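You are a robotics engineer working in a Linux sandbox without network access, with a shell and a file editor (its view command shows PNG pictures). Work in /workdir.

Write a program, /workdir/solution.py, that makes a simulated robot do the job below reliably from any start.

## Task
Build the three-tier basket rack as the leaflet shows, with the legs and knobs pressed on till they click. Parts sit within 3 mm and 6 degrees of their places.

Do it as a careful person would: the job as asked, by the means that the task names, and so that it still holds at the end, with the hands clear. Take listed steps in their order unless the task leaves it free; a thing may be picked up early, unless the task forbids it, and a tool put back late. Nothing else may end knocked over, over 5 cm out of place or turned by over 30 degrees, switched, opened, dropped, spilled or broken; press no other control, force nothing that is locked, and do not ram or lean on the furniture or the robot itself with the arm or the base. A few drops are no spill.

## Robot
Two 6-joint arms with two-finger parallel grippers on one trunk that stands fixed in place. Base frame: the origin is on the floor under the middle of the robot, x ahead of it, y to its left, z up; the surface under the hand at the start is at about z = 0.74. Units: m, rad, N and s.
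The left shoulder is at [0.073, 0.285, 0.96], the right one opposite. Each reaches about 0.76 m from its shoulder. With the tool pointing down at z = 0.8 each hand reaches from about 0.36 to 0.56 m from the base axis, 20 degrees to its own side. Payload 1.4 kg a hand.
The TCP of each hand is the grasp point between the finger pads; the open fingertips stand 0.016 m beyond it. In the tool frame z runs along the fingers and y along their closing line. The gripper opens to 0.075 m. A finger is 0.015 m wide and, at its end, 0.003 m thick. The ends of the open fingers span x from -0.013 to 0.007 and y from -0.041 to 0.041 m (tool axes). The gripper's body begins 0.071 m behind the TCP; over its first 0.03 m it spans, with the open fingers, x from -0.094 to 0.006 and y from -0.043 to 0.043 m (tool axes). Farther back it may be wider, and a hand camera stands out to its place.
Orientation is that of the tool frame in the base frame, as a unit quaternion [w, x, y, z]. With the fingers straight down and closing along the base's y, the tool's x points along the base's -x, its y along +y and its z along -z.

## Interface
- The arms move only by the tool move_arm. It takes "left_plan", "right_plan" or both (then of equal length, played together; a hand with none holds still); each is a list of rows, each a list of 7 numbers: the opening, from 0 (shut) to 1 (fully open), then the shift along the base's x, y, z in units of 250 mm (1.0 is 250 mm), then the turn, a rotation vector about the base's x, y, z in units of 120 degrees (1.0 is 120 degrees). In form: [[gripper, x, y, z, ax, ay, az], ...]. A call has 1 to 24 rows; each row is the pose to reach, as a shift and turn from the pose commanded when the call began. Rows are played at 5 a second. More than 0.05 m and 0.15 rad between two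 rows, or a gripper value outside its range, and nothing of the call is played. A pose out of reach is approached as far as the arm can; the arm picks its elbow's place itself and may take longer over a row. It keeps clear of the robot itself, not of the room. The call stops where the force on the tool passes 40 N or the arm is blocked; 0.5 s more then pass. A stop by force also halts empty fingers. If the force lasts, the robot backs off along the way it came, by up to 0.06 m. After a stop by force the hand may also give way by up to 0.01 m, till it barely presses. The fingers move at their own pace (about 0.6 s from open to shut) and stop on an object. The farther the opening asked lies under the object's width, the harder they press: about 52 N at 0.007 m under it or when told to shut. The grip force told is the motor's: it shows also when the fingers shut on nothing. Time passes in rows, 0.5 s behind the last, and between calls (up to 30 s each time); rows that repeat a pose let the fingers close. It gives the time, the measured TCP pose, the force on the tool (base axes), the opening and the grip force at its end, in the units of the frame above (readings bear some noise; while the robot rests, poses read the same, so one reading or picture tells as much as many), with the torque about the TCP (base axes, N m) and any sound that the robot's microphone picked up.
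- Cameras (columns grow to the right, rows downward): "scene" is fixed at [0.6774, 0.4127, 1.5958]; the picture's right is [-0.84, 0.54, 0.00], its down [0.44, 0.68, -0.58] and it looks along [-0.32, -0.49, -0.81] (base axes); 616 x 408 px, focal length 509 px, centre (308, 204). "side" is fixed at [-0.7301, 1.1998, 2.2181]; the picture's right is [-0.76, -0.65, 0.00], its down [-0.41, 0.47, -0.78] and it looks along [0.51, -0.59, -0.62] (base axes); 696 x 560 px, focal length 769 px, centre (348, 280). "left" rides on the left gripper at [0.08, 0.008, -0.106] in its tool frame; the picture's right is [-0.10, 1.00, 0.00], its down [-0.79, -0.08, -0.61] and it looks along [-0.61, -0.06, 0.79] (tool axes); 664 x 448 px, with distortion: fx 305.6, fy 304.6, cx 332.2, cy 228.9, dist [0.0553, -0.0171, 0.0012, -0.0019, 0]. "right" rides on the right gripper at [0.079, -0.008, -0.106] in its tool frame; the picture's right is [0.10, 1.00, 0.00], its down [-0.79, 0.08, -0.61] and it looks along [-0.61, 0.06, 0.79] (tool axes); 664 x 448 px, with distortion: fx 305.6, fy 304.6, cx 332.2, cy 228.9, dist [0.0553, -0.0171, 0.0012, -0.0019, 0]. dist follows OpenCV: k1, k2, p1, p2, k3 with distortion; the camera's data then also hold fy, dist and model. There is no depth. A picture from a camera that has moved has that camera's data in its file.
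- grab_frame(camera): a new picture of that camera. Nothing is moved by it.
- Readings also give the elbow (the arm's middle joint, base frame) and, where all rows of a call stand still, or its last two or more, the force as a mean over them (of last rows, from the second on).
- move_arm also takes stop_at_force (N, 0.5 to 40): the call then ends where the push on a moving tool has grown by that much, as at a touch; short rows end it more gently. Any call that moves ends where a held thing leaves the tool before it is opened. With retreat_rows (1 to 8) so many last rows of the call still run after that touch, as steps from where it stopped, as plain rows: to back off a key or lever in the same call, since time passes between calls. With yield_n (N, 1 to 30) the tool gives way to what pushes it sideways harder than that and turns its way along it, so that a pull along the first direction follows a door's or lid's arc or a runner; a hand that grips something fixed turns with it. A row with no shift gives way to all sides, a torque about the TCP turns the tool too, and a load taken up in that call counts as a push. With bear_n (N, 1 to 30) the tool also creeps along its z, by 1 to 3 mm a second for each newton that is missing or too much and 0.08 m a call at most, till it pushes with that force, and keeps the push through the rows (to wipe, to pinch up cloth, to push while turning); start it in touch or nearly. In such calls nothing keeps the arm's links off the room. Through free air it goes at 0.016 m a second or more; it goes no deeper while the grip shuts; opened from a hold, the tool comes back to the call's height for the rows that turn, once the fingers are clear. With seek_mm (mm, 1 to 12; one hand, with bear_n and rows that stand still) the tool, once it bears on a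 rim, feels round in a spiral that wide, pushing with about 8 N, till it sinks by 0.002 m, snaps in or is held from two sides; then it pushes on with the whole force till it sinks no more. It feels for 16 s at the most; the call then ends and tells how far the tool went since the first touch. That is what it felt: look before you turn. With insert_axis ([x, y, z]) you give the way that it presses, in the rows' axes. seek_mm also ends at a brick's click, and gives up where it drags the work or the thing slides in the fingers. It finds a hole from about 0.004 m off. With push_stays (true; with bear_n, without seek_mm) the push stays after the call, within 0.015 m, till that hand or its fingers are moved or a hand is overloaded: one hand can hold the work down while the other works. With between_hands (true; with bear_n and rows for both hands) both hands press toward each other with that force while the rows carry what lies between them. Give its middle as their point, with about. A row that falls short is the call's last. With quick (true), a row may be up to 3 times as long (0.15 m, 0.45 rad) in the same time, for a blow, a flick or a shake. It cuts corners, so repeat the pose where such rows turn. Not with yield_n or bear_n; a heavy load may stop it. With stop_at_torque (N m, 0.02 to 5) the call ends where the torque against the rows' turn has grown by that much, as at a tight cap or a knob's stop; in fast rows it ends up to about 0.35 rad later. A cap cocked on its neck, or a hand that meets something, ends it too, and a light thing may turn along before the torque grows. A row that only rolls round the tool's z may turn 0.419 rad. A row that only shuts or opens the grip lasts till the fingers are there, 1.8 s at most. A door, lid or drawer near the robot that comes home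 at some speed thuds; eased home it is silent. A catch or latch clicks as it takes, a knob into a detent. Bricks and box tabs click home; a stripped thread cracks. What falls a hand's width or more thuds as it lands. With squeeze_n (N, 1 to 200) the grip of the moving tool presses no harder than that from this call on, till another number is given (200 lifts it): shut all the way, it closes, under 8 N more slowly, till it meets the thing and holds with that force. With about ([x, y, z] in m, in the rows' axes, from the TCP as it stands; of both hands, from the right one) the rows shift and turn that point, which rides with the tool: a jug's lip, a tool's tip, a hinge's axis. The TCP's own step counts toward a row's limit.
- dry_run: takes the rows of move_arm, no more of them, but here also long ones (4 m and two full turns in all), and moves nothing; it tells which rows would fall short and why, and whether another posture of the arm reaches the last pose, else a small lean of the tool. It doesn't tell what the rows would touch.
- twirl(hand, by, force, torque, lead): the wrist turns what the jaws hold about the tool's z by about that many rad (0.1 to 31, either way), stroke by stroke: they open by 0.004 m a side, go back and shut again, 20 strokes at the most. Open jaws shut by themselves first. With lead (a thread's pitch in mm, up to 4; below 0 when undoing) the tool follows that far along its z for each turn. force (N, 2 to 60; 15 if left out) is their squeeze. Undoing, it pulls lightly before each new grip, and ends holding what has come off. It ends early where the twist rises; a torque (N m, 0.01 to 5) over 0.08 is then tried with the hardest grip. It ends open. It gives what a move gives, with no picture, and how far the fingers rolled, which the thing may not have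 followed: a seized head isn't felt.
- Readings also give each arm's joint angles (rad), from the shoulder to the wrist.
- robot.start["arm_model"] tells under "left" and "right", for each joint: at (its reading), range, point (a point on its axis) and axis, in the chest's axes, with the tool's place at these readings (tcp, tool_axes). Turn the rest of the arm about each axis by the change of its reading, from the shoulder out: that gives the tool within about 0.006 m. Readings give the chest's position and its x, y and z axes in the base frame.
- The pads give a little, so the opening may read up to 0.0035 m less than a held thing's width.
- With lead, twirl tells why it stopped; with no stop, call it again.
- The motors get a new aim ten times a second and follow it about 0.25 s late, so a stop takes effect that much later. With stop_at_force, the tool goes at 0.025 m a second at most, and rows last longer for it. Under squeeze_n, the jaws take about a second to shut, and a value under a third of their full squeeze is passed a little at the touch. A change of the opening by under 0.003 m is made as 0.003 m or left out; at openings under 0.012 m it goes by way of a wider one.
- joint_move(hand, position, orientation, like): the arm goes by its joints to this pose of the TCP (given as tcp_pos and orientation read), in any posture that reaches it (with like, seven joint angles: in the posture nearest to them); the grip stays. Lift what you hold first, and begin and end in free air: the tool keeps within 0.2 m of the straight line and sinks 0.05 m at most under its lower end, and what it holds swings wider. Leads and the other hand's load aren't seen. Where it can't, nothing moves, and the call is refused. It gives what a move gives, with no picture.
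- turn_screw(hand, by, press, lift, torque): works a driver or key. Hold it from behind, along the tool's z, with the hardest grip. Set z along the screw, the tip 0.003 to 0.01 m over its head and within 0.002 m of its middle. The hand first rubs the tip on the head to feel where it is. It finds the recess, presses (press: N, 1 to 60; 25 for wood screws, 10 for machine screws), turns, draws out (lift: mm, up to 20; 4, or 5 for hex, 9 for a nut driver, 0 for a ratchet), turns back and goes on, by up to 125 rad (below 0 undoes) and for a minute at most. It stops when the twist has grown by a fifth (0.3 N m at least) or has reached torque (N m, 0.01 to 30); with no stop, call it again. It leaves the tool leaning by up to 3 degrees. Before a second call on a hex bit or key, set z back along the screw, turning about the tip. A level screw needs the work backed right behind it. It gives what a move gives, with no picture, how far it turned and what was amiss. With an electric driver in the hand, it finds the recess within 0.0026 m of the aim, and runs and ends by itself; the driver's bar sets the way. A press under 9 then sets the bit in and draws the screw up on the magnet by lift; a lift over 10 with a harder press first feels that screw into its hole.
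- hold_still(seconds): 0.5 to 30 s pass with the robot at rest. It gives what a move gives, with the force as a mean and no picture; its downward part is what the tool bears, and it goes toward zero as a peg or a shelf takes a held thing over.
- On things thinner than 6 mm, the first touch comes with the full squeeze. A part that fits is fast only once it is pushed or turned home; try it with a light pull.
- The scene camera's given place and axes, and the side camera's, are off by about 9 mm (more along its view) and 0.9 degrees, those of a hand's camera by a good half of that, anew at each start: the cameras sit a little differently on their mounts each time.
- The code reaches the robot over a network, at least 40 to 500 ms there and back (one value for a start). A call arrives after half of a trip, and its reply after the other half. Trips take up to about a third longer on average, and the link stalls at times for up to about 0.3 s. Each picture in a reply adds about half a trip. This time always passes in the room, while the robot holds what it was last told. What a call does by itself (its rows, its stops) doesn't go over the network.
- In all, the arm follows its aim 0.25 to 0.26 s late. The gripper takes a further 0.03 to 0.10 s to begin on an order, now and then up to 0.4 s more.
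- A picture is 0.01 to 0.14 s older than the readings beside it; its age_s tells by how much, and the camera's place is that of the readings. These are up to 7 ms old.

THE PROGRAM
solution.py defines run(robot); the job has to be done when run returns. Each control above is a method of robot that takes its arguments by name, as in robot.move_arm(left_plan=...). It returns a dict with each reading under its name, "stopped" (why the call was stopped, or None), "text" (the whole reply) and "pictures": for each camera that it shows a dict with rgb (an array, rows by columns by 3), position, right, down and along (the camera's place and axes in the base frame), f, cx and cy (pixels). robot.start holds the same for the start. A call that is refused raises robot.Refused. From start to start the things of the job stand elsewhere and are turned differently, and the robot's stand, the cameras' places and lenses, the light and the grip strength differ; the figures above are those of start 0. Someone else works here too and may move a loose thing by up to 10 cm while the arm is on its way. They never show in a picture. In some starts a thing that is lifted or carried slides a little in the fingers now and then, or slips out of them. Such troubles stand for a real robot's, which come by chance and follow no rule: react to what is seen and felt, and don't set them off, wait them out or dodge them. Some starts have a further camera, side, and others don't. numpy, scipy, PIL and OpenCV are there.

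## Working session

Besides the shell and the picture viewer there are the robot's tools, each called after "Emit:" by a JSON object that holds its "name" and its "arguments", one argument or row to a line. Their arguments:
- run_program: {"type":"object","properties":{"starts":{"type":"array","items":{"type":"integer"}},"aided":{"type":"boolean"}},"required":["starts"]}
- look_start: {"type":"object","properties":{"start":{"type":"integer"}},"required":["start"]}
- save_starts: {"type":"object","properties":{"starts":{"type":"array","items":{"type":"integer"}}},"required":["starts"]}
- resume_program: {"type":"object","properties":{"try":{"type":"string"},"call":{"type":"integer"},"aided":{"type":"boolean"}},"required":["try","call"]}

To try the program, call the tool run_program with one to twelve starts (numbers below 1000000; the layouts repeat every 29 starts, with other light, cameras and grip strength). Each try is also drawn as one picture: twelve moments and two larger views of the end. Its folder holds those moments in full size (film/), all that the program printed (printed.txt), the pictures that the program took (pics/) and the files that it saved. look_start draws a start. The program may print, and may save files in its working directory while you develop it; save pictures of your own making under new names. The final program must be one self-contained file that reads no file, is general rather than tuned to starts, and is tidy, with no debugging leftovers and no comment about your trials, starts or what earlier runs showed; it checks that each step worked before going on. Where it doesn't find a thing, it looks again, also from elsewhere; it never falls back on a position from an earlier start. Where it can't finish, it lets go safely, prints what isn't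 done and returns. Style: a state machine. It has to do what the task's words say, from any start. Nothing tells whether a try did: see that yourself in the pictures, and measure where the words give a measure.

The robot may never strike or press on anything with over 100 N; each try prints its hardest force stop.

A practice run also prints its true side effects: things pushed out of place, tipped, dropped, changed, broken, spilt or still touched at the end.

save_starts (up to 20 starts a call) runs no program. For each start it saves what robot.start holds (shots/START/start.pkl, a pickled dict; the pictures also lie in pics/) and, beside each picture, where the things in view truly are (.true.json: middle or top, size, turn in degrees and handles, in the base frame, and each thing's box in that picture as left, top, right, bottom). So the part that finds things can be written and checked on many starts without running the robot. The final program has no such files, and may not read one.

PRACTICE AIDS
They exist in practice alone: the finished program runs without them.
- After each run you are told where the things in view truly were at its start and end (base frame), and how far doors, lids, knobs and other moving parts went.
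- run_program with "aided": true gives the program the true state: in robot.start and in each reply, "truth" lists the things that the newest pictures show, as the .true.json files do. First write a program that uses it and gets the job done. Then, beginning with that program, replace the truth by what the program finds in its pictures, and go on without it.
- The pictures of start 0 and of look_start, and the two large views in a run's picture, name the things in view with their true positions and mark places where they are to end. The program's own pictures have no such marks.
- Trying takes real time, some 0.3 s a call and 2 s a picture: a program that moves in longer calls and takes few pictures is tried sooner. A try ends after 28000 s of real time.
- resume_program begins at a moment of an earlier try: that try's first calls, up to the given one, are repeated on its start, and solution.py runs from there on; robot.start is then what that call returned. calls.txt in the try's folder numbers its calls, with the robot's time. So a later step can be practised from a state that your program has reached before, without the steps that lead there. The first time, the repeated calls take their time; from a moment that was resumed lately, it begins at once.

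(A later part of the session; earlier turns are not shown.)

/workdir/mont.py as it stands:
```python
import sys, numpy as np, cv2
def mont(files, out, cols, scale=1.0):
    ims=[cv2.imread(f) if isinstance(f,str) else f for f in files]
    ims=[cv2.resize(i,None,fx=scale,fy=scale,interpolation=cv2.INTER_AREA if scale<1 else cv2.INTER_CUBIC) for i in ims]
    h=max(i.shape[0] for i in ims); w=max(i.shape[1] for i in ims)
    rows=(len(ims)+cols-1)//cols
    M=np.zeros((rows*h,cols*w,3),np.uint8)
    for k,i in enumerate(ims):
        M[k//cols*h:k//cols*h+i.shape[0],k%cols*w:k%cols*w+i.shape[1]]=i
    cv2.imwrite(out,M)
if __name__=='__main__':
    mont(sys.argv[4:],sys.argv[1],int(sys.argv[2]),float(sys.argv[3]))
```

```bash
cd /workdir; cat src/i_plan.py src/f_kinds.py
```

```text
# ---------------------------------------------------------------- planning

STANDOFF = 0.045
CAMERA = np.array([0.08, 0, -0.106])
RANDOM = np.random.default_rng(1)


class Stance:
    """An arm with a grasp on a part: the part's pose, the arm's angles, how much this is disliked, the part or seat
    that it is at, and angles that it passes on its way in and out."""

    def __init__(self, arm, grasp, place, q, cost, sweep=()):
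        self.arm, self.grasp, self.place, self.q, self.cost = arm, grasp, place, q, cost
        self.tool = place @ grasp.tool
        self.at, self.sweep = None, np.array([q, *sweep])

    def balls(self):
        centres, radii = self.arm.balls(self.sweep, self.grasp.opening)
        return centres.reshape(-1, 3), np.tile(radii, len(centres))

    def clearance(self, shape, place):
        centres, radii = self.balls()
        return (shape.distance(apply(inv(place), centres)) - radii).min()


class Stroke(Stance):
    """The shut fingers come down on the far side of a part and rake it nearer. The tool goes through four poses."""

    def __init__(self, arm, part, tools, sweep, cost):
        super().__init__(arm, Grasp(inv(part.world()) @ tools[1], 0, 0), part.world(), sweep[1], cost, sweep)
        self.tools = tools
        self.raked = apply(pose(tools[2, :3, 3] - tools[1, :3, 3] + 5 * MM * EZ) @ part.world(), part.kind.skin)

    def balls(self):
        centres, radii = super().balls()
        return np.vstack([centres, self.raked]), np.append(radii, np.zeros(len(self.raked)))


class Plan:
    """How a part gets to a goal: taken up, perhaps given to the other hand and received there, and put in place.
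    A plan with no put is a stroke."""

    def __init__(self, take, put=None, give=None, receive=None):
        self.take, self.put, self.give, self.receive = take, put, give, receive
        self.cost = take.cost + (put.cost if put else 0) + (1.5 + give.cost + receive.cost if give else 0)


def backed(tools, distance):
    return tools @ pose(-distance * EZ)


def raised(tools, height):
    return pose(height * EZ) @ tools


def strain(q, slack):
    """How much a posture is disliked."""
    return 0.04 / np.maximum(slack, 0.02) + 0.15 * q[..., 4] ** 2 + 0.04 * q[..., 5] ** 2


class Planner:
    def __init__(self, world):
        self.world = world
        self.pairs = {}

    def stances(self, arm, grasps, places, rise, skip, mating=False, press=0.0):
        """For each grasp that the arm can take on a part, and raise it with, the best stance. The places are poses of
        the part that look alike. When mating, the camera must see under the part; press is a force to be exerted."""
        tools = places[None] @ np.array([grasp.tool for grasp in grasps])[:, None]
        which, spin = np.nonzero(tools[..., 2, 2] < -0.45)
        tools = tools[which, spin]
        q, slack = arm.solve(tools)
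        ok = slack > 0.1
        which, spin, tools, q, slack = (a[ok] for a in (which, spin, tools, q, slack))
        up, up_slack = arm.solve(raised(tools, rise))
        back, back_slack = arm.solve(backed(tools, STANDOFF))
        slack = np.minimum(slack, np.minimum(up_slack, back_slack) + 0.06)
        if press:
            slack = np.minimum(slack, arm.slack(q + arm.pushing(q, places[0, :3, 3], -press * EZ)) + 0.1)
        cost = strain(q, slack) + 1.5 * (1 + tools[:, 2, 2]) + np.array([grasp.cost for grasp in grasps])[which]
        if mating:
            sight = unit(tools[:, :3, 3] + tools[:, :3, :3] @ CAMERA - tools[:, :3, 3] + 0.04 * EZ)
            cost += np.maximum(sight[:, 2] - 0.8, 0) * 8 + np.maximum(0.4 - slack, 0) * 4 + np.maximum(0.55 - q[:, 2], 0) * 6
        order = [k for k in np.argsort(cost) if slack[k] > 0.1]
        queues, best = {}, {}
        for k in order:
            queues.setdefault(which[k], []).append(k)
        parked = arm.other.balls(arm.other.parking, OPEN)
        for rank in (0, 1, 3, 6, 10):
            chosen = np.array([queue[rank] for j, queue in queues.items()
                               if len(queue) > rank and (j not in best or cost[queue[rank]] + 0.15 < best[j].cost)], int)
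            openings, room = np.array([grasps[j].opening for j in which[chosen]]), np.full(len(chosen), 0.02)
            for angles, spare in ((q, 0), ((2 * q + back) / 3, 1 * MM), (back, 6 * MM), (up, 1 * MM)):
                ok = room > 1.5 * MM
                if ok.any():
                    balls = arm.balls(angles[chosen[ok]], openings[ok])
                    room[ok] = np.minimum(room[ok], self.world.room(*balls, skip, parked, 0.02 + spare) - spare)
            for k, clear in zip(chosen, room):
                total = cost[k] + 1.2 * MM / max(clear, MM) - 0.03
                if clear > 1.5 * MM and total < (best[which[k]].cost if which[k] in best else np.inf):
                    best[which[k]] = Stance(arm, grasps[which[k]], places[spin[k]], q[k], total, (back[k], up[k]))
        return sorted(best.values(), key=lambda stance: stance.cost)

    def strokes(self, arm, part, skip):
        """The strokes with which an arm can rake a part toward its foot. A leg that points at the arm, with its far end
        about out of reach, may be pushed round by its near end."""
        middle = part.middle() * [1, 1, 0]
        outward = (middle - arm.foot) * [1, 1, 0]
        found, along = self.strokes_from(arm, part, middle, unit(outward), skip), part.world()[:3, 2]
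        if part.kind is LEG and abs(along @ unit(outward)) > 0.85 and np.linalg.norm(outward) > 0.685:
            along = along * np.sign(along @ outward)
            for side in (-1, 1):
                for stroke in self.strokes_from(arm, part, middle - 0.018 * along, side * cross(EZ, along), skip):
                    stroke.cost += 1.5 + 0.3 * (side * middle[1] < 0)
                    found.append(stroke)
        return found

    def strokes_from(self, arm, part, point, outward, skip):
        """The strokes that come from a direction and cross a part at a point. Fingers that lie flat can only roll a round
        part, and must stop before their tips have passed its top."""
        top, line = apply(part.world(), part.shape.corners)[:, 2].max(), np.arange(-part.shape.radius, part.shape.radius, MM)
        depths = part.shape.distance(apply(inv(part.world()), point + (top - 3 * MM) * EZ + line[:, None] * outward))
        ridge = line[depths < max(depths.min(), 0) + MM]
        hollows = [at for at in ridge[0] + [0.012, 0.025, 0.05] if at < ridge[-1] and np.interp(at, line, depths) > 5 * MM]
        beyond, tilt, roll, pull, dip = (grid.ravel() for grid in np.meshgrid(
            hollows + list(ridge[-1] + np.array([2, 5, 9, 13, 18]) * MM), np.arange(20, 67, 3) * DEG,
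            np.array([-100, -90, -70, -35, 0, 35, 70, 90, 100]) * DEG, [0.06, 0.035, 0.016], [0.025, 0.008]))
        azimuth = math.atan2(*(point - arm.foot)[1::-1])
        axes = turns(azimuth, 2) @ turns(math.pi - tilt, 1) @ turns(roll, 2)
        bottoms = gripper_balls(poses(np.zeros(3), axes), 0.0)[..., 2] - HAND[:, 3]
        low = np.maximum(top - dip, TABLE + 4 * MM)
        points = point + beyond[:, None] * outward - 14 * MM * axes[..., 2] * [1, 1, 0]
        points[:, 2] = low - bottoms[:, HAND[:, 2] > 0].min(1)
        lift, back = (top + 0.015 - low)[:, None] * EZ, pull[:, None] * outward
        tools = poses(np.stack([points + lift, points, points - back, points - back + lift], 1), axes[:, None])
        q, slack = arm.solve(tools)
        ok = (slack.min(1) > 0.04) & (points[:, 2] + bottoms[:, HAND[:, 2] < -0.025].min(1) > np.maximum(low - 6 * MM, TABLE + 7 * MM))
        if ridge[-1] - ridge[0] < 0.025:
            ok &= (tilt < 52 * DEG) | (pull < 2 * (beyond - ridge.mean()) - 6 * MM)
        ok &= (tilt > 52 * DEG) | (pull > 0.03) & (dip > 0.02)
        cost = (4.5 + 1.5 * tilt + 20 * np.minimum(beyond.max() - beyond, 0.03) - 25 * pull - 20 * dip
                + 0.3 * strain(q[:, 1], slack.min(1)))
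        order = [k for k in np.argsort(cost) if ok[k]]
        parked, found = arm.other.balls(arm.other.parking, OPEN), []
        rack = ([body for body in self.world.parts if body.built] + self.world.ghosts)[:1]
        for k in order[:20] + order[20::len(order) // 30 + 1]:
            stroke = Stroke(arm, part, tools[k], q[k], cost[k])
            if (all(body.shape.distance(apply(inv(body.world()), stroke.raked)).min() > 0.025 for body in rack)
                    and self.world.room(*stroke.balls(), skip, parked) > 2 * MM):
                found.append(stroke)
        return found

    def connect(self, kind, takes, puts, skip, passing=True):
        """The best plan from any of the takes to any of the puts."""
        direct = [Plan(take, put) for take in takes for put in puts if take.grasp is put.grasp and take.arm is put.arm]
        best = min(direct, key=lambda plan: plan.cost, default=None)
        for arm in self.world.arms if passing else ():
            gives = [take for take in takes if take.arm is arm][:45]
            receives = [put for put in puts if put.arm is not arm][:30]
            if gives and receives:
                best = self.hand_over(kind, gives, receives, skip, best)
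        return best

    def meetings(self, kind, first, second):
        """The poses, in the first hand's axes, at which a second hand can take a part from it, and how tight they are."""
        if (first, second) not in self.pairs:
            tools = inv(first.tool) @ kind.spins[::3 if kind.fold > 2 else 1] @ second.tool
            room = np.full(len(tools), FAR)
            for giver_back, opening, taker_back in ((0, first.opening, 0), (0, first.width, 0.015), (0.015, first.opening, 0)):
                ok = room > 3 * MM
                if ok.any():
                    giver = gripper_balls(pose(-giver_back * EZ), opening)
                    taker = gripper_balls(backed(tools[ok], taker_back), second.opening)
                    gaps = ball_room(taker.reshape(-1, 3), giver, HAND[:, 3]).reshape(ok.sum(), -1) - HAND[:, 3]
                    room[ok] = np.minimum(room[ok], gaps.min(1))
            self.pairs[first, second] = [(tool, 4 * MM / clear) for tool, clear in zip(tools, room) if clear > 3 * MM]
        return self.pairs[first, second]

    def offers(self, arm, skip):
        """Tool poses at which an arm may hold something out to the other one, with their angles and costs."""
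        n = 2500
        points = RANDOM.uniform([0.27, -0.2, 0.83], [0.46, 0.2, 1.08], (n, 3))
        azimuth = np.arctan2(points[:, 1] - arm.foot[1], points[:, 0] - arm.foot[0])
        tilt, swing, roll = RANDOM.uniform([-10, -50, -105], [85, 50, 105], (n, 3)).T * DEG
        tools = poses(points, turns(azimuth, 2) @ turns(math.pi - tilt, 1) @ turns(swing, 0) @ turns(roll, 2))
        q, slack = arm.solve(tools)
        slack = np.minimum(slack, arm.solve(backed(tools, STANDOFF))[1] + 0.06)
        cost = strain(q, slack) + 4 * (points[:, 2] - 0.83) + 8 * np.maximum(0.33 - points[:, 0], 0)
        for body in self.world.standing():
            if body.kind is BASKET and body not in skip:
                local = np.abs(apply(inv(body.world()), points))
                cost += 0.7 * ((local[:, 0] < 0.125) & (local[:, 1] < 0.095))
        best = [k for k in np.argsort(cost) if slack[k] > 0.15][:1200]
        ok = self.world.room(*arm.balls(q[best], 0.04), skip) > 0.025
        return tools[best][ok], q[best][ok], cost[best][ok]

    def hand_over(self, kind, takes, puts, skip, best):
        """A plan by way of the other hand, if there is one that beats the best so far."""
        giver, taker = takes[0].arm, puts[0].arm
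        pairs = sorted(((take, put) for take in takes for put in puts), key=lambda pair: pair[0].cost + pair[1].cost)
        offers, budget = None, 500
        for take, put in pairs:
            base = take.cost + put.cost + 1.5
            if budget < 0 or (best and base + 1.2 > best.cost):
                break
            for relative, tightness in self.meetings(kind, take.grasp, put.grasp):
                tools, qs, costs = offers = offers or self.offers(giver, skip)
                budget -= 4 if best else 1
                likely = np.flatnonzero(tools[:, 2, :3] @ relative[:3, 2] < 0.1)
                q, slack = taker.solve(tools[likely] @ relative)
                back, back_slack = taker.solve(backed(tools[likely] @ relative, STANDOFF))
                slack = np.minimum(slack, back_slack + 0.06)
                extra = strain(q, slack) + tightness
                total = np.where(slack > 0.15, base + costs[likely] + extra, np.inf)
                for k in np.argsort(total)[:3]:
                    if total[k] >= (best.cost if best else np.inf):
                        break
                    place = tools[likely[k]] @ inv(take.grasp.tool)
                    holding = giver.balls(qs[likely[k]], take.grasp.width, apply(inv(take.grasp.tool), kind.skin))
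                    coming = taker.balls(np.array([q[k], back[k]]), put.grasp.opening)
                    bare = giver.balls(qs[likely[k]], take.grasp.width)
                    if (self.world.room(*holding, skip) > 0.025 and self.world.room(*coming, skip).min() > 0.02
                            and self.world.room(*coming, skip, bare).min() > 3 * MM):
                        received = tools[likely[k]] @ relative @ inv(put.grasp.tool)
                        best = Plan(take, put, Stance(giver, take.grasp, place, qs[likely[k]], costs[likely[k]]),
                                    Stance(taker, put.grasp, received, q[k], extra[k]))
                        break
        return best

    def lifted(self, arm, q, height):
        """Angles that hold the tool higher, and nearer to the arm's foot if they must."""
        tool = arm.tool(q)
        inward = unit((arm.foot - tool[:3, 3]) * [1, 1, 0])
        for pull in (0, 0.25, 0.5, 1):
            angles, slack = arm.solve(pose(height * (EZ + pull * inward)) @ tool)
            if slack > 0.04:
                return angles
        return q - [0, 2 * height, 0, 0, 0, 0]

    def route(self, arm, goal, opening, skip=(), margin=0.02):
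        """Angles that lead the arm and its load to the goal with room to spare, or None."""
        start, load = arm.q, arm.load()
        other = arm.other.balls(arm.other.q, arm.other.opening, arm.other.load())
        tips, radii = arm.balls(np.array([start, goal]), opening, load)
        ends = self.world.room(tips, radii, skip, other) - 1.5 * MM

        def clear(corners):
            centres = arm.balls(spaced(corners, 0.03), opening, load)[0]
            gone, left = (np.linalg.norm(centres[:, :8] - tip[:8], axis=2).max(1) for tip in tips)
            needed = np.minimum(margin, np.minimum(ends[0] + 0.15 * gone, ends[1] + 0.15 * left))
            return (self.world.room(centres, radii, skip, other) >= needed).all()

        def exits(q):
            return ([[]] + [[self.lifted(arm, q, height)] for height in (0.04, 0.08, 0.14, 0.22)]
                    + [[self.lifted(arm, q, 0.03), self.lifted(arm, q, height)] for height in (0.1, 0.2)]
                    + [[angles] for angles, slack in zip(*arm.solve(np.array([backed(arm.tool(q), d) for d in (0.05, 0.1)])))
                       if slack > 0.04])

        outs = [[start] + way for way in exits(start) if not way or clear([start] + way)]
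        ins = [way[::-1] + [goal] for way in exits(goal) if not way or clear(way[::-1] + [goal])]
        options = sorted((a + b for a in outs for b in ins), key=length_of)
        for corners in options[:30]:
            if clear(corners):
                return corners
        return self.wander(arm, outs, ins, clear) or (self.route(arm, goal, opening, skip, 0.008) if margin > 0.01 else None)

    @staticmethod
    def wander(arm, outs, ins, clear):
        """Grow ways at random from both ends of a route till two of them meet, and cut the corners that aren't needed."""
        ends = np.array([outs[0][0], ins[0][-1], arm.parking])
        low = np.maximum(ends.min(0) - [0.4, 0.6, 0.3, 0.6, 0.4, 0.4], arm.limits[:, 0] + 0.1)
        high = np.minimum(ends.max(0) + 0.4, arm.limits[:, 1] - 0.1)
        trees = [list(outs), [way[::-1] for way in ins]]
        for turn in range(300):
            aim, reached = RANDOM.uniform(low, high), []
            for tree in trees[::(-1) ** turn]:
                way = min(tree, key=lambda way: length_of([way[-1], aim]))
                if not reached:
                    aim = way[-1] + (aim - way[-1]) * min(RANDOM.uniform(0.08, 0.6) / length_of([way[-1], aim]), 1)
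                if abs(aim[4]) > 1.25 or aim[2] < 0.3 or not clear([way[-1], aim]):
                    break
                reached.append(way + [aim])
                tree.append(reached[-1])
            if len(reached) == 2:
                corners = trees[0][-1] + trees[1][-1][-2::-1]
                for k in range(len(corners) - 2, 0, -1):
                    if clear([corners[k - 1], corners[k + 1]]):
                        del corners[k]
                return corners
        return None


LEVERS = np.array([1.0, 1.0, 0.8, 0.55, 0.45, 0.35])


def length_of(corners):
    return np.linalg.norm(np.diff(corners, axis=0) * LEVERS, axis=1).sum()


def spaced(corners, step):
    """Angles along a path of corners, at most a step apart."""
    path = [np.asarray(corners[0])]
    for a, b in zip(corners, corners[1:]):
        n = int(length_of([a, b]) / step) + 1
        path += [a + (b - a) * (k + 1) / n for k in range(n)]


# ---------------------------------------------------------------- what can be done with each kind of part

class Grasp:
    """A pinch: the tool's pose in the part's axes, the width between the pads, and how much it is disliked."""

    def __init__(self, tool, width, cost):
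        self.tool, self.width, self.cost = tool, width, cost
        self.opening = min(width + 16 * MM, OPEN) * (width > 0)


class Kind:
    """A kind of part. It looks the same after `fold` turns about its z; `downs` are the sides that it can rest on;
    `pinches` are (point, closing direction, width, cost) in mm, the point being where the pads' middles go."""

    def __init__(self, name, shape, fold, downs, pinches=(), depths=(3,)):
        self.name, self.shape, self.fold = name, shape, fold
        self.spins = poses(np.zeros(3), turns(np.arange(fold) * 2 * math.pi / fold, 2))
        self.rests = [self.resting(turn_onto(unit(np.array(down, float) + [1e-9, 0, 0]), -EZ)) for down in downs]
        self.skin = self.thinned(shape.edges(np.array([1.0, 0.5, 0.2]))[0], shape.radius / 9)
        self.grasps = [grasp for pinch in pinches for grasp in self.around(*pinch, depths)]
        self.tools = np.array([grasp.tool for grasp in self.grasps]).reshape(-1, 4, 4)
        self.costs = np.array([grasp.cost for grasp in self.grasps])

    def resting(self, axes):
        """The pose with these axes that touches the floor z = 0, its middle over the origin."""
        return pose(-(axes @ self.shape.middle) * [1, 1, 0] - (self.shape.corners @ axes[2]).min() * EZ, axes)

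    @staticmethod
    def thinned(points, spacing):
        return points[np.unique((points / spacing).round(), axis=0, return_index=True)[1]]

    def around(self, point, closing, width, cost, depths):
        """The grasps of one pinch from all the directions in which the open hand is clear of the part."""
        grasps = []
        for flip in (1,) if self.fold > 2 else (1, -1):
            y = flip * np.array(closing, float)
            for angle in np.arange(0, 360, 9) * DEG:
                z = rot(y * angle) @ -EZ if abs(y[2]) < 0.5 else rot(y * angle) @ EX
                axes = np.stack([cross(y, z), y, z], 1)
                for depth in depths:
                    tool = pose((point - axes @ [-2.0, 0, depth]) * MM, axes)
                    grasp = Grasp(tool, width * MM, cost + 0.03 * max(depth, 0))
                    tools = np.array([tool, tool @ pose(-0.012 * EZ), tool, tool])
                    openings = [grasp.opening, grasp.opening, grasp.width + 8 * MM, grasp.width + 3 * MM]
                    balls = gripper_balls(tools, np.array(openings))
                    room = self.shape.distance(balls.reshape(-1, 3)).reshape(4, -1) - HAND[:, 3]
                    if room[:3].min() > 2.5 * MM and room[3].min() > 0.5 * MM and room[0, HAND[:, 2] < -0.025].min() > 6 * MM:
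                        grasps.append(grasp)
        return grasps

    def firm(self, grasp):
        """Whether enough of both pads bears on the part."""
        pad = np.array([(x, 0, z) for x in range(-14, 6, 2) for z in range(-12, 12, 2) if x > z - 17]) * MM
        inside = [self.shape.distance(apply(grasp.tool, pad + side * (grasp.width / 2 - MM) * EY)) < 0 for side in (-1, 1)]
        return min(np.sum(inside, 1)) >= 12

    def level(self, place, like):
        """The pose, shifted and turned in the plane from like, that is nearest to place."""
        turn = rot(EZ * yaw_of(place @ inv(like)))
        shift = (apply(place, self.shape.middle) - apply(like, self.shape.middle)) * [1, 1, 0]
        middle = apply(like, self.shape.middle)
        return pose(middle + shift - turn @ middle, turn) @ like

    def tipped(self, place):
        """Whether a pose is of any but the usual rest."""
        return abs(place[2, 2] - self.rests[0][2, 2]) > 0.1

    def alike(self, place, like):
        """Whether a fit that starts from either of two resting poses would end the same."""
        if self is LEG:
            return abs(place[:3, 2] @ like[:3, 2]) > 0.9
        return abs(place[2, 3] - like[2, 3]) < MM and np.linalg.norm(gap(self.nearest_spin(place, like), like)[3:]) < 0.45

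    def nearest_spin(self, place, like):
        """The pose that looks the same as place and is turned least from like."""
        if self.fold > 2:
            return pose(place[:3, 3], turn_onto(like[:3, 2], place[:3, 2]) @ like[:3, :3])
        options = place @ self.spins
        return options[(options[:, :3, :3] * like[:3, :3]).sum((1, 2)).argmax()]


BASKET = Kind("basket", basket_shape(), 2, [-EZ, EZ],
              [((93, y, 30), EX, 3, 0.2 + abs(y) / 60) for y in (-30, 0, 30)]
              + [((x, 63, 30), EY, 3, abs(x) / 100) for x in (-58, -32, 32, 58)])
DIVIDER = Kind("divider", divider_shape(), 2, [EY],
               [((0, 0, 34), EY, 3, 0), ((0, 0, 12), EY, 3, 0.5), ((0, 0, 23), EZ, 46, 1)]
               + [((42, 0, 17), EZ, 34, 1), ((42, 0, 20), EY, 3, 1)], (3, 10.5))
LEG = Kind("leg", leg_shape(), 36, [EX, -EZ],
           [((0, 0, z), EY, 20, cost) for z, cost in ((6, 0.8), (11, 0.1), (19, 0), (30, 0), (41, 0), (50, 0), (55, 0.8))], (2, 7, 10.5))
KNOB = Kind("knob", knob_shape(), 36, [-EZ, EX, EZ], [((0, 0, z), EY, 21.6, 0) for z in (6, 10, 13)], (2, 6.5, 9.5))
CUP = Kind("cup", cup_shape(), 1, [-EZ, EX, -EX, -EY, (0, 26, -7), (0, -8, 33)],
           [((0, -2, 25), EX, 58, 0), ((0, -16.5, 26), EY, 3, 0.1), ((0, -2, 11), EX, 58, 0.3), ((0, 0, 12), EY, 36, 0.3)]
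           + [((0, y, 30), EX, 58, 0.6) for y in (-10, 10)] + [((x, 3.55, 31), EY, 43.1, 0.6) for x in (-20, 0, 20)])
HOLDER = Kind("holder", holder_shape(), 2, [-EZ])
POSTS = np.array([(x, y, 41.5) for x in (-90, 90) for y in (-60, 60)]) * MM
FLOOR = 5.9 * MM
TIERS = ("green", "yellow", "red")
KIT = {**{(BASKET, colour): 1 for colour in TIERS},
       (HOLDER, "wood"): 1, (CUP, "blue"): 2, (DIVIDER, "white"): 3, (LEG, "white"): 8, (KNOB, "black"): 4}


class Part(Body):
    """A thing of the kit that has been found."""

    def __init__(self, kind, colour, place, parent=None):
        super().__init__(kind.shape, colour, place, parent)
        self.kind = kind
        self.built = False
        self.score = self.credits = 0.0
        self.moves = 0
        self.distance = 1.0
        self.contents = [Part(DIVIDER, "white", pose((0, y * MM, 8 * MM)), self) for y in (-36, 0, 36) if kind is HOLDER]

    def credit(self, score):
        self.credits += max(score - 0.7, 0)

    def trust(self):
        """How sure it is that the part is there, from all the pictures that bore it out."""
        return 9.0 if self.built else self.parent.trust() if isinstance(self.parent, Part) else self.credits

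    def middle(self):
        return apply(self.world(), self.shape.middle)
```

```bash
cd /workdir; cat src/j_rig.py src/h_world.py; cat dv.py pl.sh lg.sh
```

```text
# ---------------------------------------------------------------- talking to the robot

SHAKE = np.array([9, 25, -22, 24, 16, 14]) * 1e-3


class Trouble(Exception):
    """A step didn't go as planned."""


class Lost(Trouble):
    """The rack isn't where it was."""


class Stopped(Trouble):
    """A move ended early."""


class Slipped(Trouble):
    """A part has left the fingers."""
    arm = part = None


class Rig:
    """The two arms and the cameras. The joints are springs with friction, so the motors are told to aim beyond where
    a joint should go, and are shaken to rest where it must be exact."""

    def __init__(self, robot):
        self.robot = robot
        self.arms = [Arm(side, robot.start) for side in ("left", "right")]
        self.cameras = {}
        self.tables = {}
        self.clicks = 0
        for arm, other in zip(self.arms, self.arms[::-1]):
            arm.other = other
            picture = robot.start["pictures"][arm.side]
            view = View(picture, inv(arm.reading) @ camera_pose(picture), arm.node)
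            Fit([view], {view: [4.5 * MM] * 3 + [0.006] * 3}, arm.fingers(), reach=30)
            arm.mount = view.place

    def play(self, arm, aims, opening=None):
        """Have the motors aim at these angles, one after the other. With the elbow nearly straight, the joints' own
        friction reads as a great force, so a stop there is believed only when it comes again and again."""
        arm.opening, stops = min(arm.opening if opening is None else opening, OPEN), 0
        rows = self.rows(arm, np.clip(aims, arm.limits[:, 0] + 0.015, arm.limits[:, 1] - 0.015))
        while rows:
            start = arm.commanded(arm.aim)
            steps = [gap(tool, start) for tool in arm.commanded(np.array(rows[:24]))]
            steps = list(itertools.takewhile(lambda step: np.linalg.norm(step[3:]) < 2.0, steps))
            plan = [[float(x) for x in (arm.opening / OPEN, *step[:3] / 0.25, *step[3:] / (120 * DEG))] for step in steps]
            try:
                reply = self.robot.move_arm(**{arm.side + "_plan": plan})
            except self.robot.Refused as refusal:
                raise Trouble(f"a move was refused: {refusal}")
            short = re.search(r"(?:stopped in row|out of reach)\D*(\d+)", reply["text"])
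            played = min(max(int(short[1]), 1), len(plan)) if short else len(plan)
            arm.aim, rows = rows[played - 1], rows[played - bool(reply["stopped"]):]
            self.hear(reply)
            if reply["stopped"] or short:
                arm.aim, arm.adrift = arm.q, True
                rows = self.rows(arm, rows)
            self.feel()
            stops += bool(reply["stopped"])
            if reply["stopped"] and (arm.q[2] > 0.45 or stops > 2):
                raise Stopped(f"the {arm.side} arm was stopped: {reply['stopped']}")

    @staticmethod
    def rows(arm, aims):
        """These aims, with more between them wherever a step would be too long for a row."""
        rows, ahead = [arm.aim], list(aims)[::-1]
        while ahead:
            step = gap(arm.commanded(ahead[-1]), arm.commanded(rows[-1]))
            if np.linalg.norm(step[:3]) < 0.048 and np.linalg.norm(step[3:]) < 0.145:
                rows.append(ahead.pop())
            else:
                ahead.append((rows[-1] + ahead[-1]) / 2)
        return rows[1:]

    def feel(self):
        """Check that each hand still has what it took."""
        for arm in self.arms:
            if arm.held and arm.width < 0.4 * arm.grasp.width:
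                slip = Slipped(f"the {arm.held.kind.name} has slipped out of the {arm.side} hand")
                slip.arm, slip.part, arm.held, arm.sag = arm, arm.held, None, SAG
                raise slip

    def hear(self, reply):
        for arm in self.arms:
            arm.read(reply)
            arm.update()
        self.clicks += sum(str(reply.get("heard")).count(sound) for sound in ("click", "snap"))

    @staticmethod
    def paced(arm, corners):
        """Angles along a path of corners, as far apart as the rows may be, with a soft start and end."""
        path = [corners[0]]
        for a, b in zip(corners, corners[1:]):
            tools = arm.commanded(np.linspace(a, b, 7))
            steps = np.array([gap(*pair) for pair in zip(tools, tools[1:])])
            rows = 6 * max(np.linalg.norm(steps[:, :3], axis=1).max() / 0.04, np.linalg.norm(steps[:, 3:], axis=1).max() / 0.13)
            path += list(np.linspace(a, b, int(rows) + 2)[1:])
        if length_of(path[-2:]) > 0.035:
            path.insert(-1, 0.3 * path[-2] + 0.7 * path[-1])
        if length_of(path[:2]) > 0.035 and arm.held:
            path.insert(1, 0.7 * path[0] + 0.3 * path[1])

    def draw(self, arm, path, opening, shake):
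        """Draw the joints along a path against their friction; with shake, end by shaking them to rest."""
        aims, lead = [], np.zeros(6)
        for q, step in zip(path[1:], np.diff(path, axis=0)):
            way = np.clip(step / 0.003, -1, 1)
            lead = way + (1 - np.abs(way)) * lead
            aims.append(q + lead * arm.friction(q))
        swing = SHAKE + arm.friction(path[-1]) - FRICTION
        aims += [path[-1] + swing * size * (-1) ** k for k, size in enumerate(np.arange(shake, 0.01, -0.125))]
        self.play(arm, np.array(aims + [path[-1]] * (shake > 0)) - arm.sag, opening)

    def move(self, arm, corners, opening=None, shake=0.0):
        """Go along a path of corners. If the arm is stopped, it goes back a little along the way it came."""
        path = self.paced(arm, [arm.q] + list(corners))
        try:
            self.draw(arm, path, opening, shake)
        except Stopped:
            reached = np.linalg.norm((path - arm.q) * LEVERS, axis=1).argmin()
            way = [q for q in path[:reached + 1][::-1] if length_of([q, arm.q]) < 0.15]
            self.draw(arm, self.paced(arm, [arm.q] + way + [arm.q] * (not way)), None, 0.5)
            raise
        if arm.adrift and shake > 0.7 and not (arm.held and arm.held.kind is BASKET):
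            arm.aim, arm.adrift = arm.q - arm.sag, False
        if shake >= 1:  # DEV
            log("  sag", (arm.q - arm.aim) * 1e3, "miss", arm.jacobian(arm.q)[:3] @ (arm.q - path[-1]) * 1e3)

    def push(self, arm, q, point, force, shake=0.0):
        """From these angles, push with a force at a point of the held part and ease off."""
        lean = arm.pushing(q, point, force)
        shares = [(0.3, 0), (0.65, 0), (1, 1), (1, -1), (1, 0.7), (1, -0.4), (0.5, 0), (0.2, 0), (0.04, 0), (0.04, 0)]
        self.play(arm, [q - arm.sag + lean * share + SHAKE * shake * size for share, size in shares])

    def grip(self, arm, opening):
        self.play(arm, [arm.aim] * 2, opening)

    def picture(self, camera):
        return self.robot.grab_frame(camera=camera)["pictures"][camera]

    def toned(self, view, camera):
        colour = view.table_colour()
        if colour is not None:
            self.tables[camera] = colour.astype(np.float32)
        view.table = self.tables.get(camera, view.table)
        return view

    def look(self, arm):
        """A picture from a hand's camera, with the arms left out, but for the other's fingers if they hold something."""
        view = View(self.picture(arm.side), arm.mount, arm.node)
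        view.cover(arm.gripper() + ([] if arm.other.held else arm.other.gripper()), 2)
        centres, radii = arm.other.balls(arm.other.q, arm.other.width)
        view.cover_balls(centres[radii > 0.02], radii[radii > 0.02])
        return self.toned(view, arm.side)

    def overlook(self, camera):
        """A picture from a fixed camera, with the arms left out."""
        picture = self.picture(camera)
        view = View(picture, self.cameras.setdefault(camera, camera_pose(picture)))
        for arm in self.arms:
            centres, radii = arm.balls(arm.q, arm.width)
            view.cover_balls(centres, radii + 0.015)
        return self.toned(view, camera)


class Mover:
    """Moves an arm through free air, with the other one out of its way."""

    def __init__(self, rig, planner):
        self.rig, self.planner = rig, planner

    def reach(self, arm, q, opening=None, skip=(), shake=0.0):
        """Go to these angles by any free way, and say whether there was one."""
        if not arm.other.held and q is not arm.parking:
            self.park(arm.other)
        corners = self.planner.route(arm, q, arm.width if opening is None else max(opening, arm.width), skip)
        if corners:
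            self.rig.move(arm, corners[1:], opening, shake)
        return bool(corners)

    def travel(self, arm, q, opening=None, skip=(), shake=0.0):
        if not self.reach(arm, q, opening, skip, shake):
            raise Trouble(f"the {arm.side} arm finds no free way")

    def park(self, arm):
        if length_of([arm.q, arm.parking]) > 0.08:
            self.travel(arm, arm.parking)

    def glide(self, arm, *tools, shake=0.0, step=10 * MM):
        """Take the tool in straight lines through poses nearby."""
        path = []
        for start, end in zip((arm.node.place,) + tools, tools):
            way = gap(end, start)
            count = int(np.linalg.norm(way * [1, 1, 1, 0.1, 0.1, 0.1]) / step) + 1
            path += [arm.angles(nudge(start, way * (k + 1) / count)) for k in range(count)]
        self.rig.move(arm, path, shake=shake)


# ---------------------------------------------------------------- what is known of the bench

CELL = 0.01
CELLS = np.stack(np.meshgrid(*(np.arange(low, high + CELL / 2, CELL) for low, high in zip(BENCH_LOW, BENCH_HIGH)),
                             TABLE + CELL * np.arange(19), indexing="ij"), -1)
FAR = 0.04
WALL = 0.015


class World:
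    """The parts found so far, the bench's near and right edges (a wall stands just beyond the right one), and the space
    over the bench that no camera has yet seen to be empty."""

    def __init__(self, arms):
        self.arms = arms
        self.parts, self.ghosts = [], []
        self.unknown = np.ones(CELLS.shape[:3], bool)
        self.cleanness = np.zeros(CELLS.shape[:2])
        self.near, self.right = 0.385, -0.48
        self.field = None

    def bodies(self):
        return [body for part in self.parts for body in [part] + part.contents]

    def standing(self):
        """The bodies that no hand holds."""
        return [body for body in self.bodies() if all(body is not arm.held for arm in self.arms)]

    def remove(self, part):
        for group in [self.parts] + [other.contents for other in self.parts]:
            if part in group:
                group.remove(part)

    def carve(self, view):
        """Whatever lies between the camera and the bench or a known part is empty."""
        bench, known = (view.likeness("bench") > 0).astype(np.uint8), np.zeros(view.open.shape, np.uint8)
        for body in self.standing():
            if body.middle()[2] < TABLE + 0.06:
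                known |= cv2.dilate(view.silhouette(body.shape, body.world()), disc(3))
        plain = cv2.morphologyEx(bench | (view.likeness("yellow") > 0), cv2.MORPH_OPEN, disc(2))
        _, labels, stats, _ = cv2.connectedComponentsWithStats(plain | known)
        light = np.bincount(labels.ravel(), view.channels()[0].ravel()) / np.maximum(stats[:, 4], 1)
        plain &= ((stats[:, 4] > 0.05 * plain.size) | (light > -0.12))[labels]  # a dim island is the side of something else
        plain = cv2.morphologyEx(plain | known, cv2.MORPH_CLOSE, disc(4))
        ok, at, _ = self.steeply_seen(view, CELLS[self.unknown])
        ok[ok] = plain[at] > 0
        self.unknown[self.unknown] = ~ok
        self.field = None
        ok, at, ranges = self.steeply_seen(view, CELLS[:, :, 0])
        to_dirt = cv2.distanceTransform(bench | known | (view.open == 0), cv2.DIST_L2, 3)[at] * ranges / view.focus[0]
        votes = np.where(to_dirt < 0.7 * CELL, -1.5, np.where(known[at], 0.2, 1)) * np.minimum(0.35 / ranges, 1) ** 2
        self.cleanness[ok] = np.clip(self.cleanness[ok] + votes, -1, 1.4)
        top = ndimage.binary_opening(~self.unknown[:, :, 0] & (self.cleanness > 0), np.ones((3, 3)))
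        self.near = min([0.385] + list(CELLS[top.sum(1) > 14, 0, 0, 0] - CELL))
        self.right = min([-0.48] + list(CELLS[0, top.sum(0) > 6, 0, 1] - CELL))

    @staticmethod
    def steeply_seen(view, points):
        """Which points a picture shows from above, and their pixels and ranges."""
        eye = view.world()[:3, 3]
        pixels, ok = view.shown(apply(inv(view.world()), points))
        ranges = np.linalg.norm(points - eye, axis=-1)
        ok &= eye[2] - points[..., 2] > 0.35 * ranges
        return ok, tuple(pixels[ok].round().astype(int).T[::-1]), ranges[ok]

    def foreign(self, points):
        """How far points lie from anything unknown that stands on the bench."""
        if self.field is None:
            solid = np.logical_and.accumulate(self.unknown, 2)
            solid[..., :2] &= solid[..., 2:3]
            solid = ndimage.binary_opening(solid, np.ones((2, 2, 1)))
            solid[(CELLS[..., 0] < self.near + 0.025) | (CELLS[..., 1] < self.right + 0.025)] = False
            padded = np.pad(solid, ((10, 10), (10, 10), (0, 10)))
            self.field = (ndimage.distance_transform_edt(~padded) - ndimage.distance_transform_edt(padded)) * CELL
        index = (points - CELLS[0, 0, 0]) / CELL + [10, 10, 0]
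        return ndimage.map_coordinates(self.field, index.T, order=1, mode="nearest") - 0.4 * CELL

    @staticmethod
    def under(points):
        """The index of the bench's cell under each point."""
        index = np.clip(((points[..., :2] - BENCH_LOW) / CELL).round().astype(int), 0, np.array(CELLS.shape[:2]) - 1)
        return index[..., 0], index[..., 1]

    def bare(self, points):
        """Whether the bench has been seen under each point."""
        return ~self.unknown[:, :, 0][self.under(points)]

    def clean(self, points):
        """Whether not even a thin thing, such as a cable, lies under each point."""
        return self.cleanness[self.under(points)] > 0

    def room(self, centres, radii, skip=(), other=None, far=FAR):
        """For each set of balls, how far it is from touching anything or the other balls, up to far."""
        sets = centres.reshape(-1, len(radii), 3)
        rooms = np.minimum((np.minimum(sets[..., 2] - TABLE, sets[..., 1] - self.right + WALL) - radii).min(1), far)
        clear = rooms > -5 * MM
        if clear.any():
            points, sizes = sets[clear].reshape(-1, 3), np.tile(radii, clear.sum())
            room = np.minimum(self.foreign(points) - sizes, np.repeat(rooms[clear], len(radii)))
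            lows, highs = (np.ascontiguousarray(points.T) + sign * (sizes + np.maximum(room, 0)) for sign in (-1, 1))
            near = (lows[0] < TRUNK.high[0] + 5 * MM) & (sizes < 0.053)
            room[near] = np.minimum(room[near], TRUNK.distance(points[near]) - sizes[near] - 5 * MM)
            for body in self.standing() + self.ghosts:
                if body not in skip:
                    place = body.world()
                    middle, half = apply(place, body.shape.middle), np.abs(place[:3, :3]) @ (body.shape.high - body.shape.low) / 2
                    near = np.flatnonzero(((lows < (middle + half)[:, None]) & (highs > (middle - half)[:, None])).all(0))
                    if len(near):
                        room[near] = np.minimum(room[near], body.shape.distance(apply(inv(place), points[near])) - sizes[near])
            if other:
                room = np.minimum(room, ball_room(points, *other, far + radii.max()) - sizes)
            rooms[clear] = room.reshape(-1, len(radii)).min(1)
        return rooms.reshape(centres.shape[:-2])


def ball_room(points, centres, radii, far=0.1):
    """How far each point lies outside all of these balls, up to far."""
    room, reach = np.full(len(points), far), far + radii[:, None]
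    near = np.arange(len(points))
    for axis, (low, high) in enumerate(zip((centres - reach).min(0), (centres + reach).max(0))):
        near = near[(points[near, axis] > low) & (points[near, axis] < high)]
    for chunk in np.array_split(near, len(near) // 4000 + 1):
        room[chunk] = np.minimum((cdist(points[chunk], centres) - radii).min(1), far)
    return room
import pickle,glob,time,os,sys
for f in sorted(glob.glob('/workdir/src/[a-w]_*.py'))+['/workdir/src/z_dev.py']: exec(compile(open(f).read(),f,'exec'))
sys.path.insert(0,'/workdir')
from mont import mont
def rundir(r): return sorted(glob.glob(f'/workdir/runs/{r}*'),key=len)[0]
def replies(r):
    out={}
    with open(rundir(r)+'/dev/replies.pk','rb') as f:
        while True:
            try: n,name,kw,rep=pickle.load(f)
            except EOFError: return out
            out[n]=(name,kw,rep)
class Replay:
    def __init__(s,r):
        s.rep=replies(r); s.start=pickle.load(open(rundir(r)+'/dev/start.pk','rb')); s.Refused=Exception
    def __getattr__(s,name):
        def call(**kw):
            if DEV['calls'] not in s.rep: raise SystemExit('replay over')
            n,k,rep=s.rep[DEV['calls']]
            if n!=name or (name=='grab_frame' and k!=kw): raise SystemExit(f'replay diverged at {DEV["calls"]}: {n} vs {name}')
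            return dict(rep,pictures={c:dict(p,rgb=cv2.imdecode(p['rgb'],1)) for c,p in rep['pictures'].items()})
        return call
def load(r,call,name='*'):
    os.makedirs('/workdir/tmp/d',exist_ok=True)
    f=sorted(glob.glob(rundir(r)+f'/dev/s{call:04d}_{name}.pk'),key=os.path.getmtime)[0]
    return restore(f,Recorder(Replay(r)))
def scatter(pts,xr,yr,title='',size=(330,230)):
    im=np.full((size[1],size[0],3),255,np.uint8); P=lambda x,y:(int((x-xr[0])/(xr[1]-xr[0])*size[0]),int((yr[1]-y)/(yr[1]-yr[0])*size[1]))
    for y in np.linspace(*yr,7)[1:-1]: cv2.line(im,P(xr[0],y),P(xr[1],y),(225,225,225),1); cv2.putText(im,f'{y:.3g}',P(xr[0],y),0,.35,(0,0,0),1)
    for x in np.linspace(*xr,5)[1:-1]: cv2.putText(im,f'{x:.2g}',(P(x,0)[0],size[1]-3),0,.35,(0,0,0),1)
    C=dict(r=(0,0,255),b=(255,0,0),g=(0,160,0),y=(0,200,220),k=(0,0,0))
    for x,y,c,m in pts: cv2.drawMarker(im,P(x,y),C[c],cv2.MARKER_DIAMOND if m else cv2.MARKER_TILTED_CROSS,6,1)
    cv2.putText(im,title,(40,12),0,.4,(0,0,0),1); cv2.rectangle(im,(0,0),(size[0]-1,size[1]-1),(0,0,0),1); return im
def pic(r,call,R={}):
    if r not in R: R.clear(); R[r]=replies(r)
    return cv2.imdecode(list(R[r][call][2]['pictures'].values())[0]['rgb'],1)[...,::-1].copy()
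def topmap(job,extra=(),k=5):
    W=job.world; h=np.logical_and.accumulate(W.unknown,2).sum(2)
    im=np.full(h.shape+(3,),255,np.uint8); im[W.cleanness<=0]=(200,230,255); im[h>0]=np.stack([200-h*9]*3,-1)[h>0]
    im=cv2.resize(im[::-1,::-1],None,fx=k,fy=k,interpolation=cv2.INTER_NEAREST)
    P=lambda p:np.stack([(BENCH_HIGH[1]-p[...,1])/CELL*k+k/2,(BENCH_HIGH[0]-p[...,0])/CELL*k+k/2],-1).astype(np.int32)
    C=dict(green=(0,160,0),yellow=(0,200,230),red=(0,0,220),blue=(255,0,0),white=(255,0,255),black=(0,0,0),wood=(40,90,150))
    for b in W.bodies(): cv2.polylines(im,[cv2.convexHull(P(apply(b.world(),b.shape.corners)))],True,C[b.colour],1)
    cv2.polylines(im,[cv2.convexHull(P(apply(job.foreman.site.world(),BASKET.shape.corners)))],True,(255,255,0),1)
    for a in W.arms: cv2.circle(im,tuple(int(v) for v in P(a.foot)),int(.6/CELL*k),(200,200,0),1)
    cv2.line(im,tuple(int(v) for v in P(np.array([W.near,1]))),tuple(int(v) for v in P(np.array([W.near,-1]))),(0,128,0),1)
    for p in extra: cv2.circle(im,tuple(int(v) for v in P(np.asarray(p))),2,(0,0,255),-1)
    return im
import re
def events(pat,runs):
    out=[]
    for d in sorted(glob.glob(f'/workdir/runs/{runs}')):
        for l in open(d+'/log.txt'):
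            if re.search(pat,l): out.append((os.path.basename(d),int(l[1:].split()[0]),l.strip()))
    return out
_RC={}
class CachedReplay(Replay):
    def __init__(s,r):
        if r not in _RC: _RC.clear(); _RC[r]=Replay(r)
        s.__dict__.update(_RC[r].__dict__)
def rerun(r,call,quiet=True):
    """run again the state that was active at this call; returns job, last view, exception"""
    fs=[f for f in sorted(glob.glob(rundir(r)+'/dev/s[0-9]*.pk'),key=lambda f:(os.path.basename(f)[:5],os.path.getmtime(f))) if int(os.path.basename(f)[1:5])<call]
    job,state=restore(fs[-1],Recorder(CachedReplay(r))); views=[]; look=job.rig.look
    def spy(arm):
        v=look(arm); v.fixed=v.world(); views.append(v); return v
    job.rig.look=spy; import io; DEV['log']=io.StringIO() if quiet else None; err=None
    try: state()
    except (Trouble,SystemExit) as e: err=e
    job.text=DEV['log'].getvalue() if quiet else ''; DEV['log']=None
    return job,views,err
def crop(v,bodies,centre,others=(),half=60,size=200,text=''):
    u=v.project(apply(inv(v.world()),centre)); s=size/2/half
    M=np.array([[s,0,size/2-s*u[0]],[0,s,size/2-s*u[1]]]); im=cv2.warpAffine(v.rgb[...,::-1].astype(np.uint8),M,(size,size),flags=cv2.INTER_CUBIC)
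    for b in bodies:
        for p in v.outline(b,list(others))[1][::2]: cv2.circle(im,tuple(int(x*16) for x in M@[*p,1]),9,(255,0,255),-1,cv2.LINE_AA,4)
    cv2.putText(im,text,(2,11),0,.38,(0,0,255),1,cv2.LINE_AA); return im
def sheet(ims,cols=6,path='/workdir/tmp/a.png'):
    ims=list(ims)+[np.zeros_like(ims[0])]*(-len(ims)%cols)
    cv2.imwrite(path,np.vstack([np.hstack(ims[k:k+cols]) for k in range(0,len(ims),cols)]))
#!/bin/bash
# pl.sh RUN from to : plans and troubles only
awk -v a=${2:-0} -v b=${3:-99999} '{n=substr($1,2)+0} n>=a && n<=b' runs/$1/log.txt | grep -E "PLAN|RAKE|PRINT|site|missing|raked" | sed 's/array//g; s/  */ /g; s/\[ /[/g; s/ [0-9]*s [0-9]*c\]/]/; s/grasp.*//; s/PLAN //; s/white //; s/\. / /g; s/\.\]/]/g; s/-> pass.*->/-> P ->/; s/stopped in row.*//' | awk '/missing/{m++; next} {if(m) print "   searches x" m; m=0; print}' | cut -c1-120
#!/bin/bash
# lg.sh RUN [from-call] [to-call]
awk -v a=${2:-0} -v b=${3:-99999} '{n=substr($1,2)+0} n>=a && n<=b' runs/$1*/log.txt | grep -v "  sag \|STATE \|blocking \[\]" | sed 's/array//g; s/  */ /g; s/\[ /[/g; s/ [0-9]*c\]/]/' | cut -c1-${W:-190}
```

```bash
cd /workdir; ./pl.sh 029_start101 | head -120
```

```text
   searches x1
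[26] site [0.43 -0.02] 90.0
[26] leg l c0.6 at[438 112 760] tilt0 -> spot l c0.6 at[436 176 760] tilt0 
[41] leg r c0.6 at[422 -40 760] tilt0 -> spot r c0.7 at[535 -390 760] tilt0 
[55] leg l c0.6 at[372 64 760] tilt0 -> spot l c0.6 at[445 292 760] tilt0 
[69] leg r c1.1 at[433 35 760] tilt10 -> spot r c1.0 at[487 -346 760] tilt0 
[83] black knob r c0.6 at[526 -41 761] tilt18 -> spot r c0.6 at[366 -246 761] tilt18 
[96] leg l c1.0 at[536 58 760] tilt0 -> spot l c0.7 at[532 356 760] tilt0 
[111] blue cup r c1.4 at[614 -13 772] tilt36 -> spot r c1.1 at[557 -463 772] tilt36 
[125] green basket r c0.4 at[561 -286 772] tilt9 -> spot r c0.4 at[427 -109 772] tilt9 
[138] RAKE leg [711 -208] r c3.6 at[737 -205 757] tilt38 roll95 pull60 beyond34
[144] raked [0.68 -0.5 -0.32 -0.07 0.04 -0.24] [6.2 0.3 -2.1]
   searches x1
[149] leg r c1.4 at[669 -192 757] tilt36 -> spot r c1.5 at[539 -259 757] tilt36 
   searches x5
[176] divider r c0.3 at[413 -539 784] tilt9 -> SEAT r c0.3 at[427 -13 782] tilt9 
[201] leg l c1.0 at[437 170 760] tilt27 -> SEAT l c1.2 at[480 82 825] tilt63 
[221] leg l c1.4 at[441 290 759] tilt36 -> SEAT l c1.0 at[482 -99 836] tilt54 
[240] leg l c1.3 at[494 255 760] tilt27 -> SEAT l c1.3 at[363 -100 803] tilt63 
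[243] PRINT there is no room to grip the leg that way
[243] leg r c1.4 at[479 -356 760] tilt27 -> SEAT r c1.2 at[360 64 825] tilt63 
[247] PRINT there is no room to grip the leg that way
[247] leg r c2.0 at[492 -342 760] tilt27 -> SEAT r c1.3 at[360 64 803] tilt63 
[268] leg l c1.2 at[492 262 760] tilt27 -> SEAT l c1.5 at[363 -96 795] tilt63 
[289] yellow basket l c0.6 at[621 291 771] tilt27 -> SEAT l c0.6 at[424 78 872] tilt27 
[312] divider r c0.4 at[448 -537 784] tilt18 -> SEAT r c0.3 at[425 -15 883] tilt18 
[339] leg l c0.7 at[562 351 760] tilt9 -> P -> SEAT r c0.3 at[485 -104 934] tilt18 
[346] PRINT the fingers didn't get the leg
[346] leg r c0.6 at[395 -183 760] tilt0 -> P -> SEAT l c0.3 at[485 78 933] tilt27 
[374] leg l c0.7 at[561 352 760] tilt9 -> P -> SEAT r c0.3 at[486 -106 934] tilt18 
[380] PRINT the fingers didn't get the leg
[380] leg r c0.7 at[541 -371 760] tilt0 -> P -> SEAT l c0.6 at[486 -103 933] tilt45 
[411] leg l c0.7 at[561 352 760] tilt9 -> P -> SEAT r c0.2 at[366 -107 934] tilt18 
[418] PRINT the fingers didn't get the leg
[418] leg r c0.7 at[543 -255 760] tilt0 -> P -> SEAT l c0.2 at[365 75 934] tilt18 
[449] leg l c0.7 at[561 351 760] tilt9 -> P -> SEAT r c0.2 at[363 -105 934] tilt18 
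[455] PRINT the fingers didn't get the leg
[455] leg l c1.4 at[525 354 757] tilt36 -> SEAT l c3.0 at[358 -105 941] tilt54 
[471] red basket r c0.9 at[708 -373 770] tilt45 -> SEAT r c0.9 at[422 81 973] tilt45 
[496] divider r c0.7 at[484 -535 783] tilt36 -> SEAT r c0.5 at[423 -12 984] tilt36 
[523] black knob r c0.7 at[433 -411 760] tilt27 -> SEAT r c0.7 at[481 -103 1005] tilt27 
[544] black knob l c0.9 at[367 -239 759] tilt36 -> SEAT l c0.7 at[479 82 1004] tilt36 
[564] black knob r c0.7 at[445 -269 760] tilt27 -> SEAT r c0.6 at[360 -105 1006] tilt27 
[580] black knob r c0.9 at[640 -328 759] tilt36 -> SEAT r c0.7 at[360 73 1004] tilt36 
[601] blue cup r c0.6 at[424 -341 768] tilt18 -> SEAT r c0.6 at[423 -142 972] tilt18 
[616] PRINT the red basket isn't where it was
[619] blue cup r c0.0 at[292 -337 1067] tilt11 -> SEAT r c0.5 at[424 -142 973] tilt17 
[631] blue cup r c1.2 at[574 -476 771] tilt45 -> SEAT r c2.4 at[440 98 975] tilt45 
[654] PRINT the red basket isn't where it was
[657] blue cup r c0.0 at[289 -336 1067] tilt11 -> SEAT r c0.7 at[429 67 974] tilt45 
[675] PRINT The rack is built.
```

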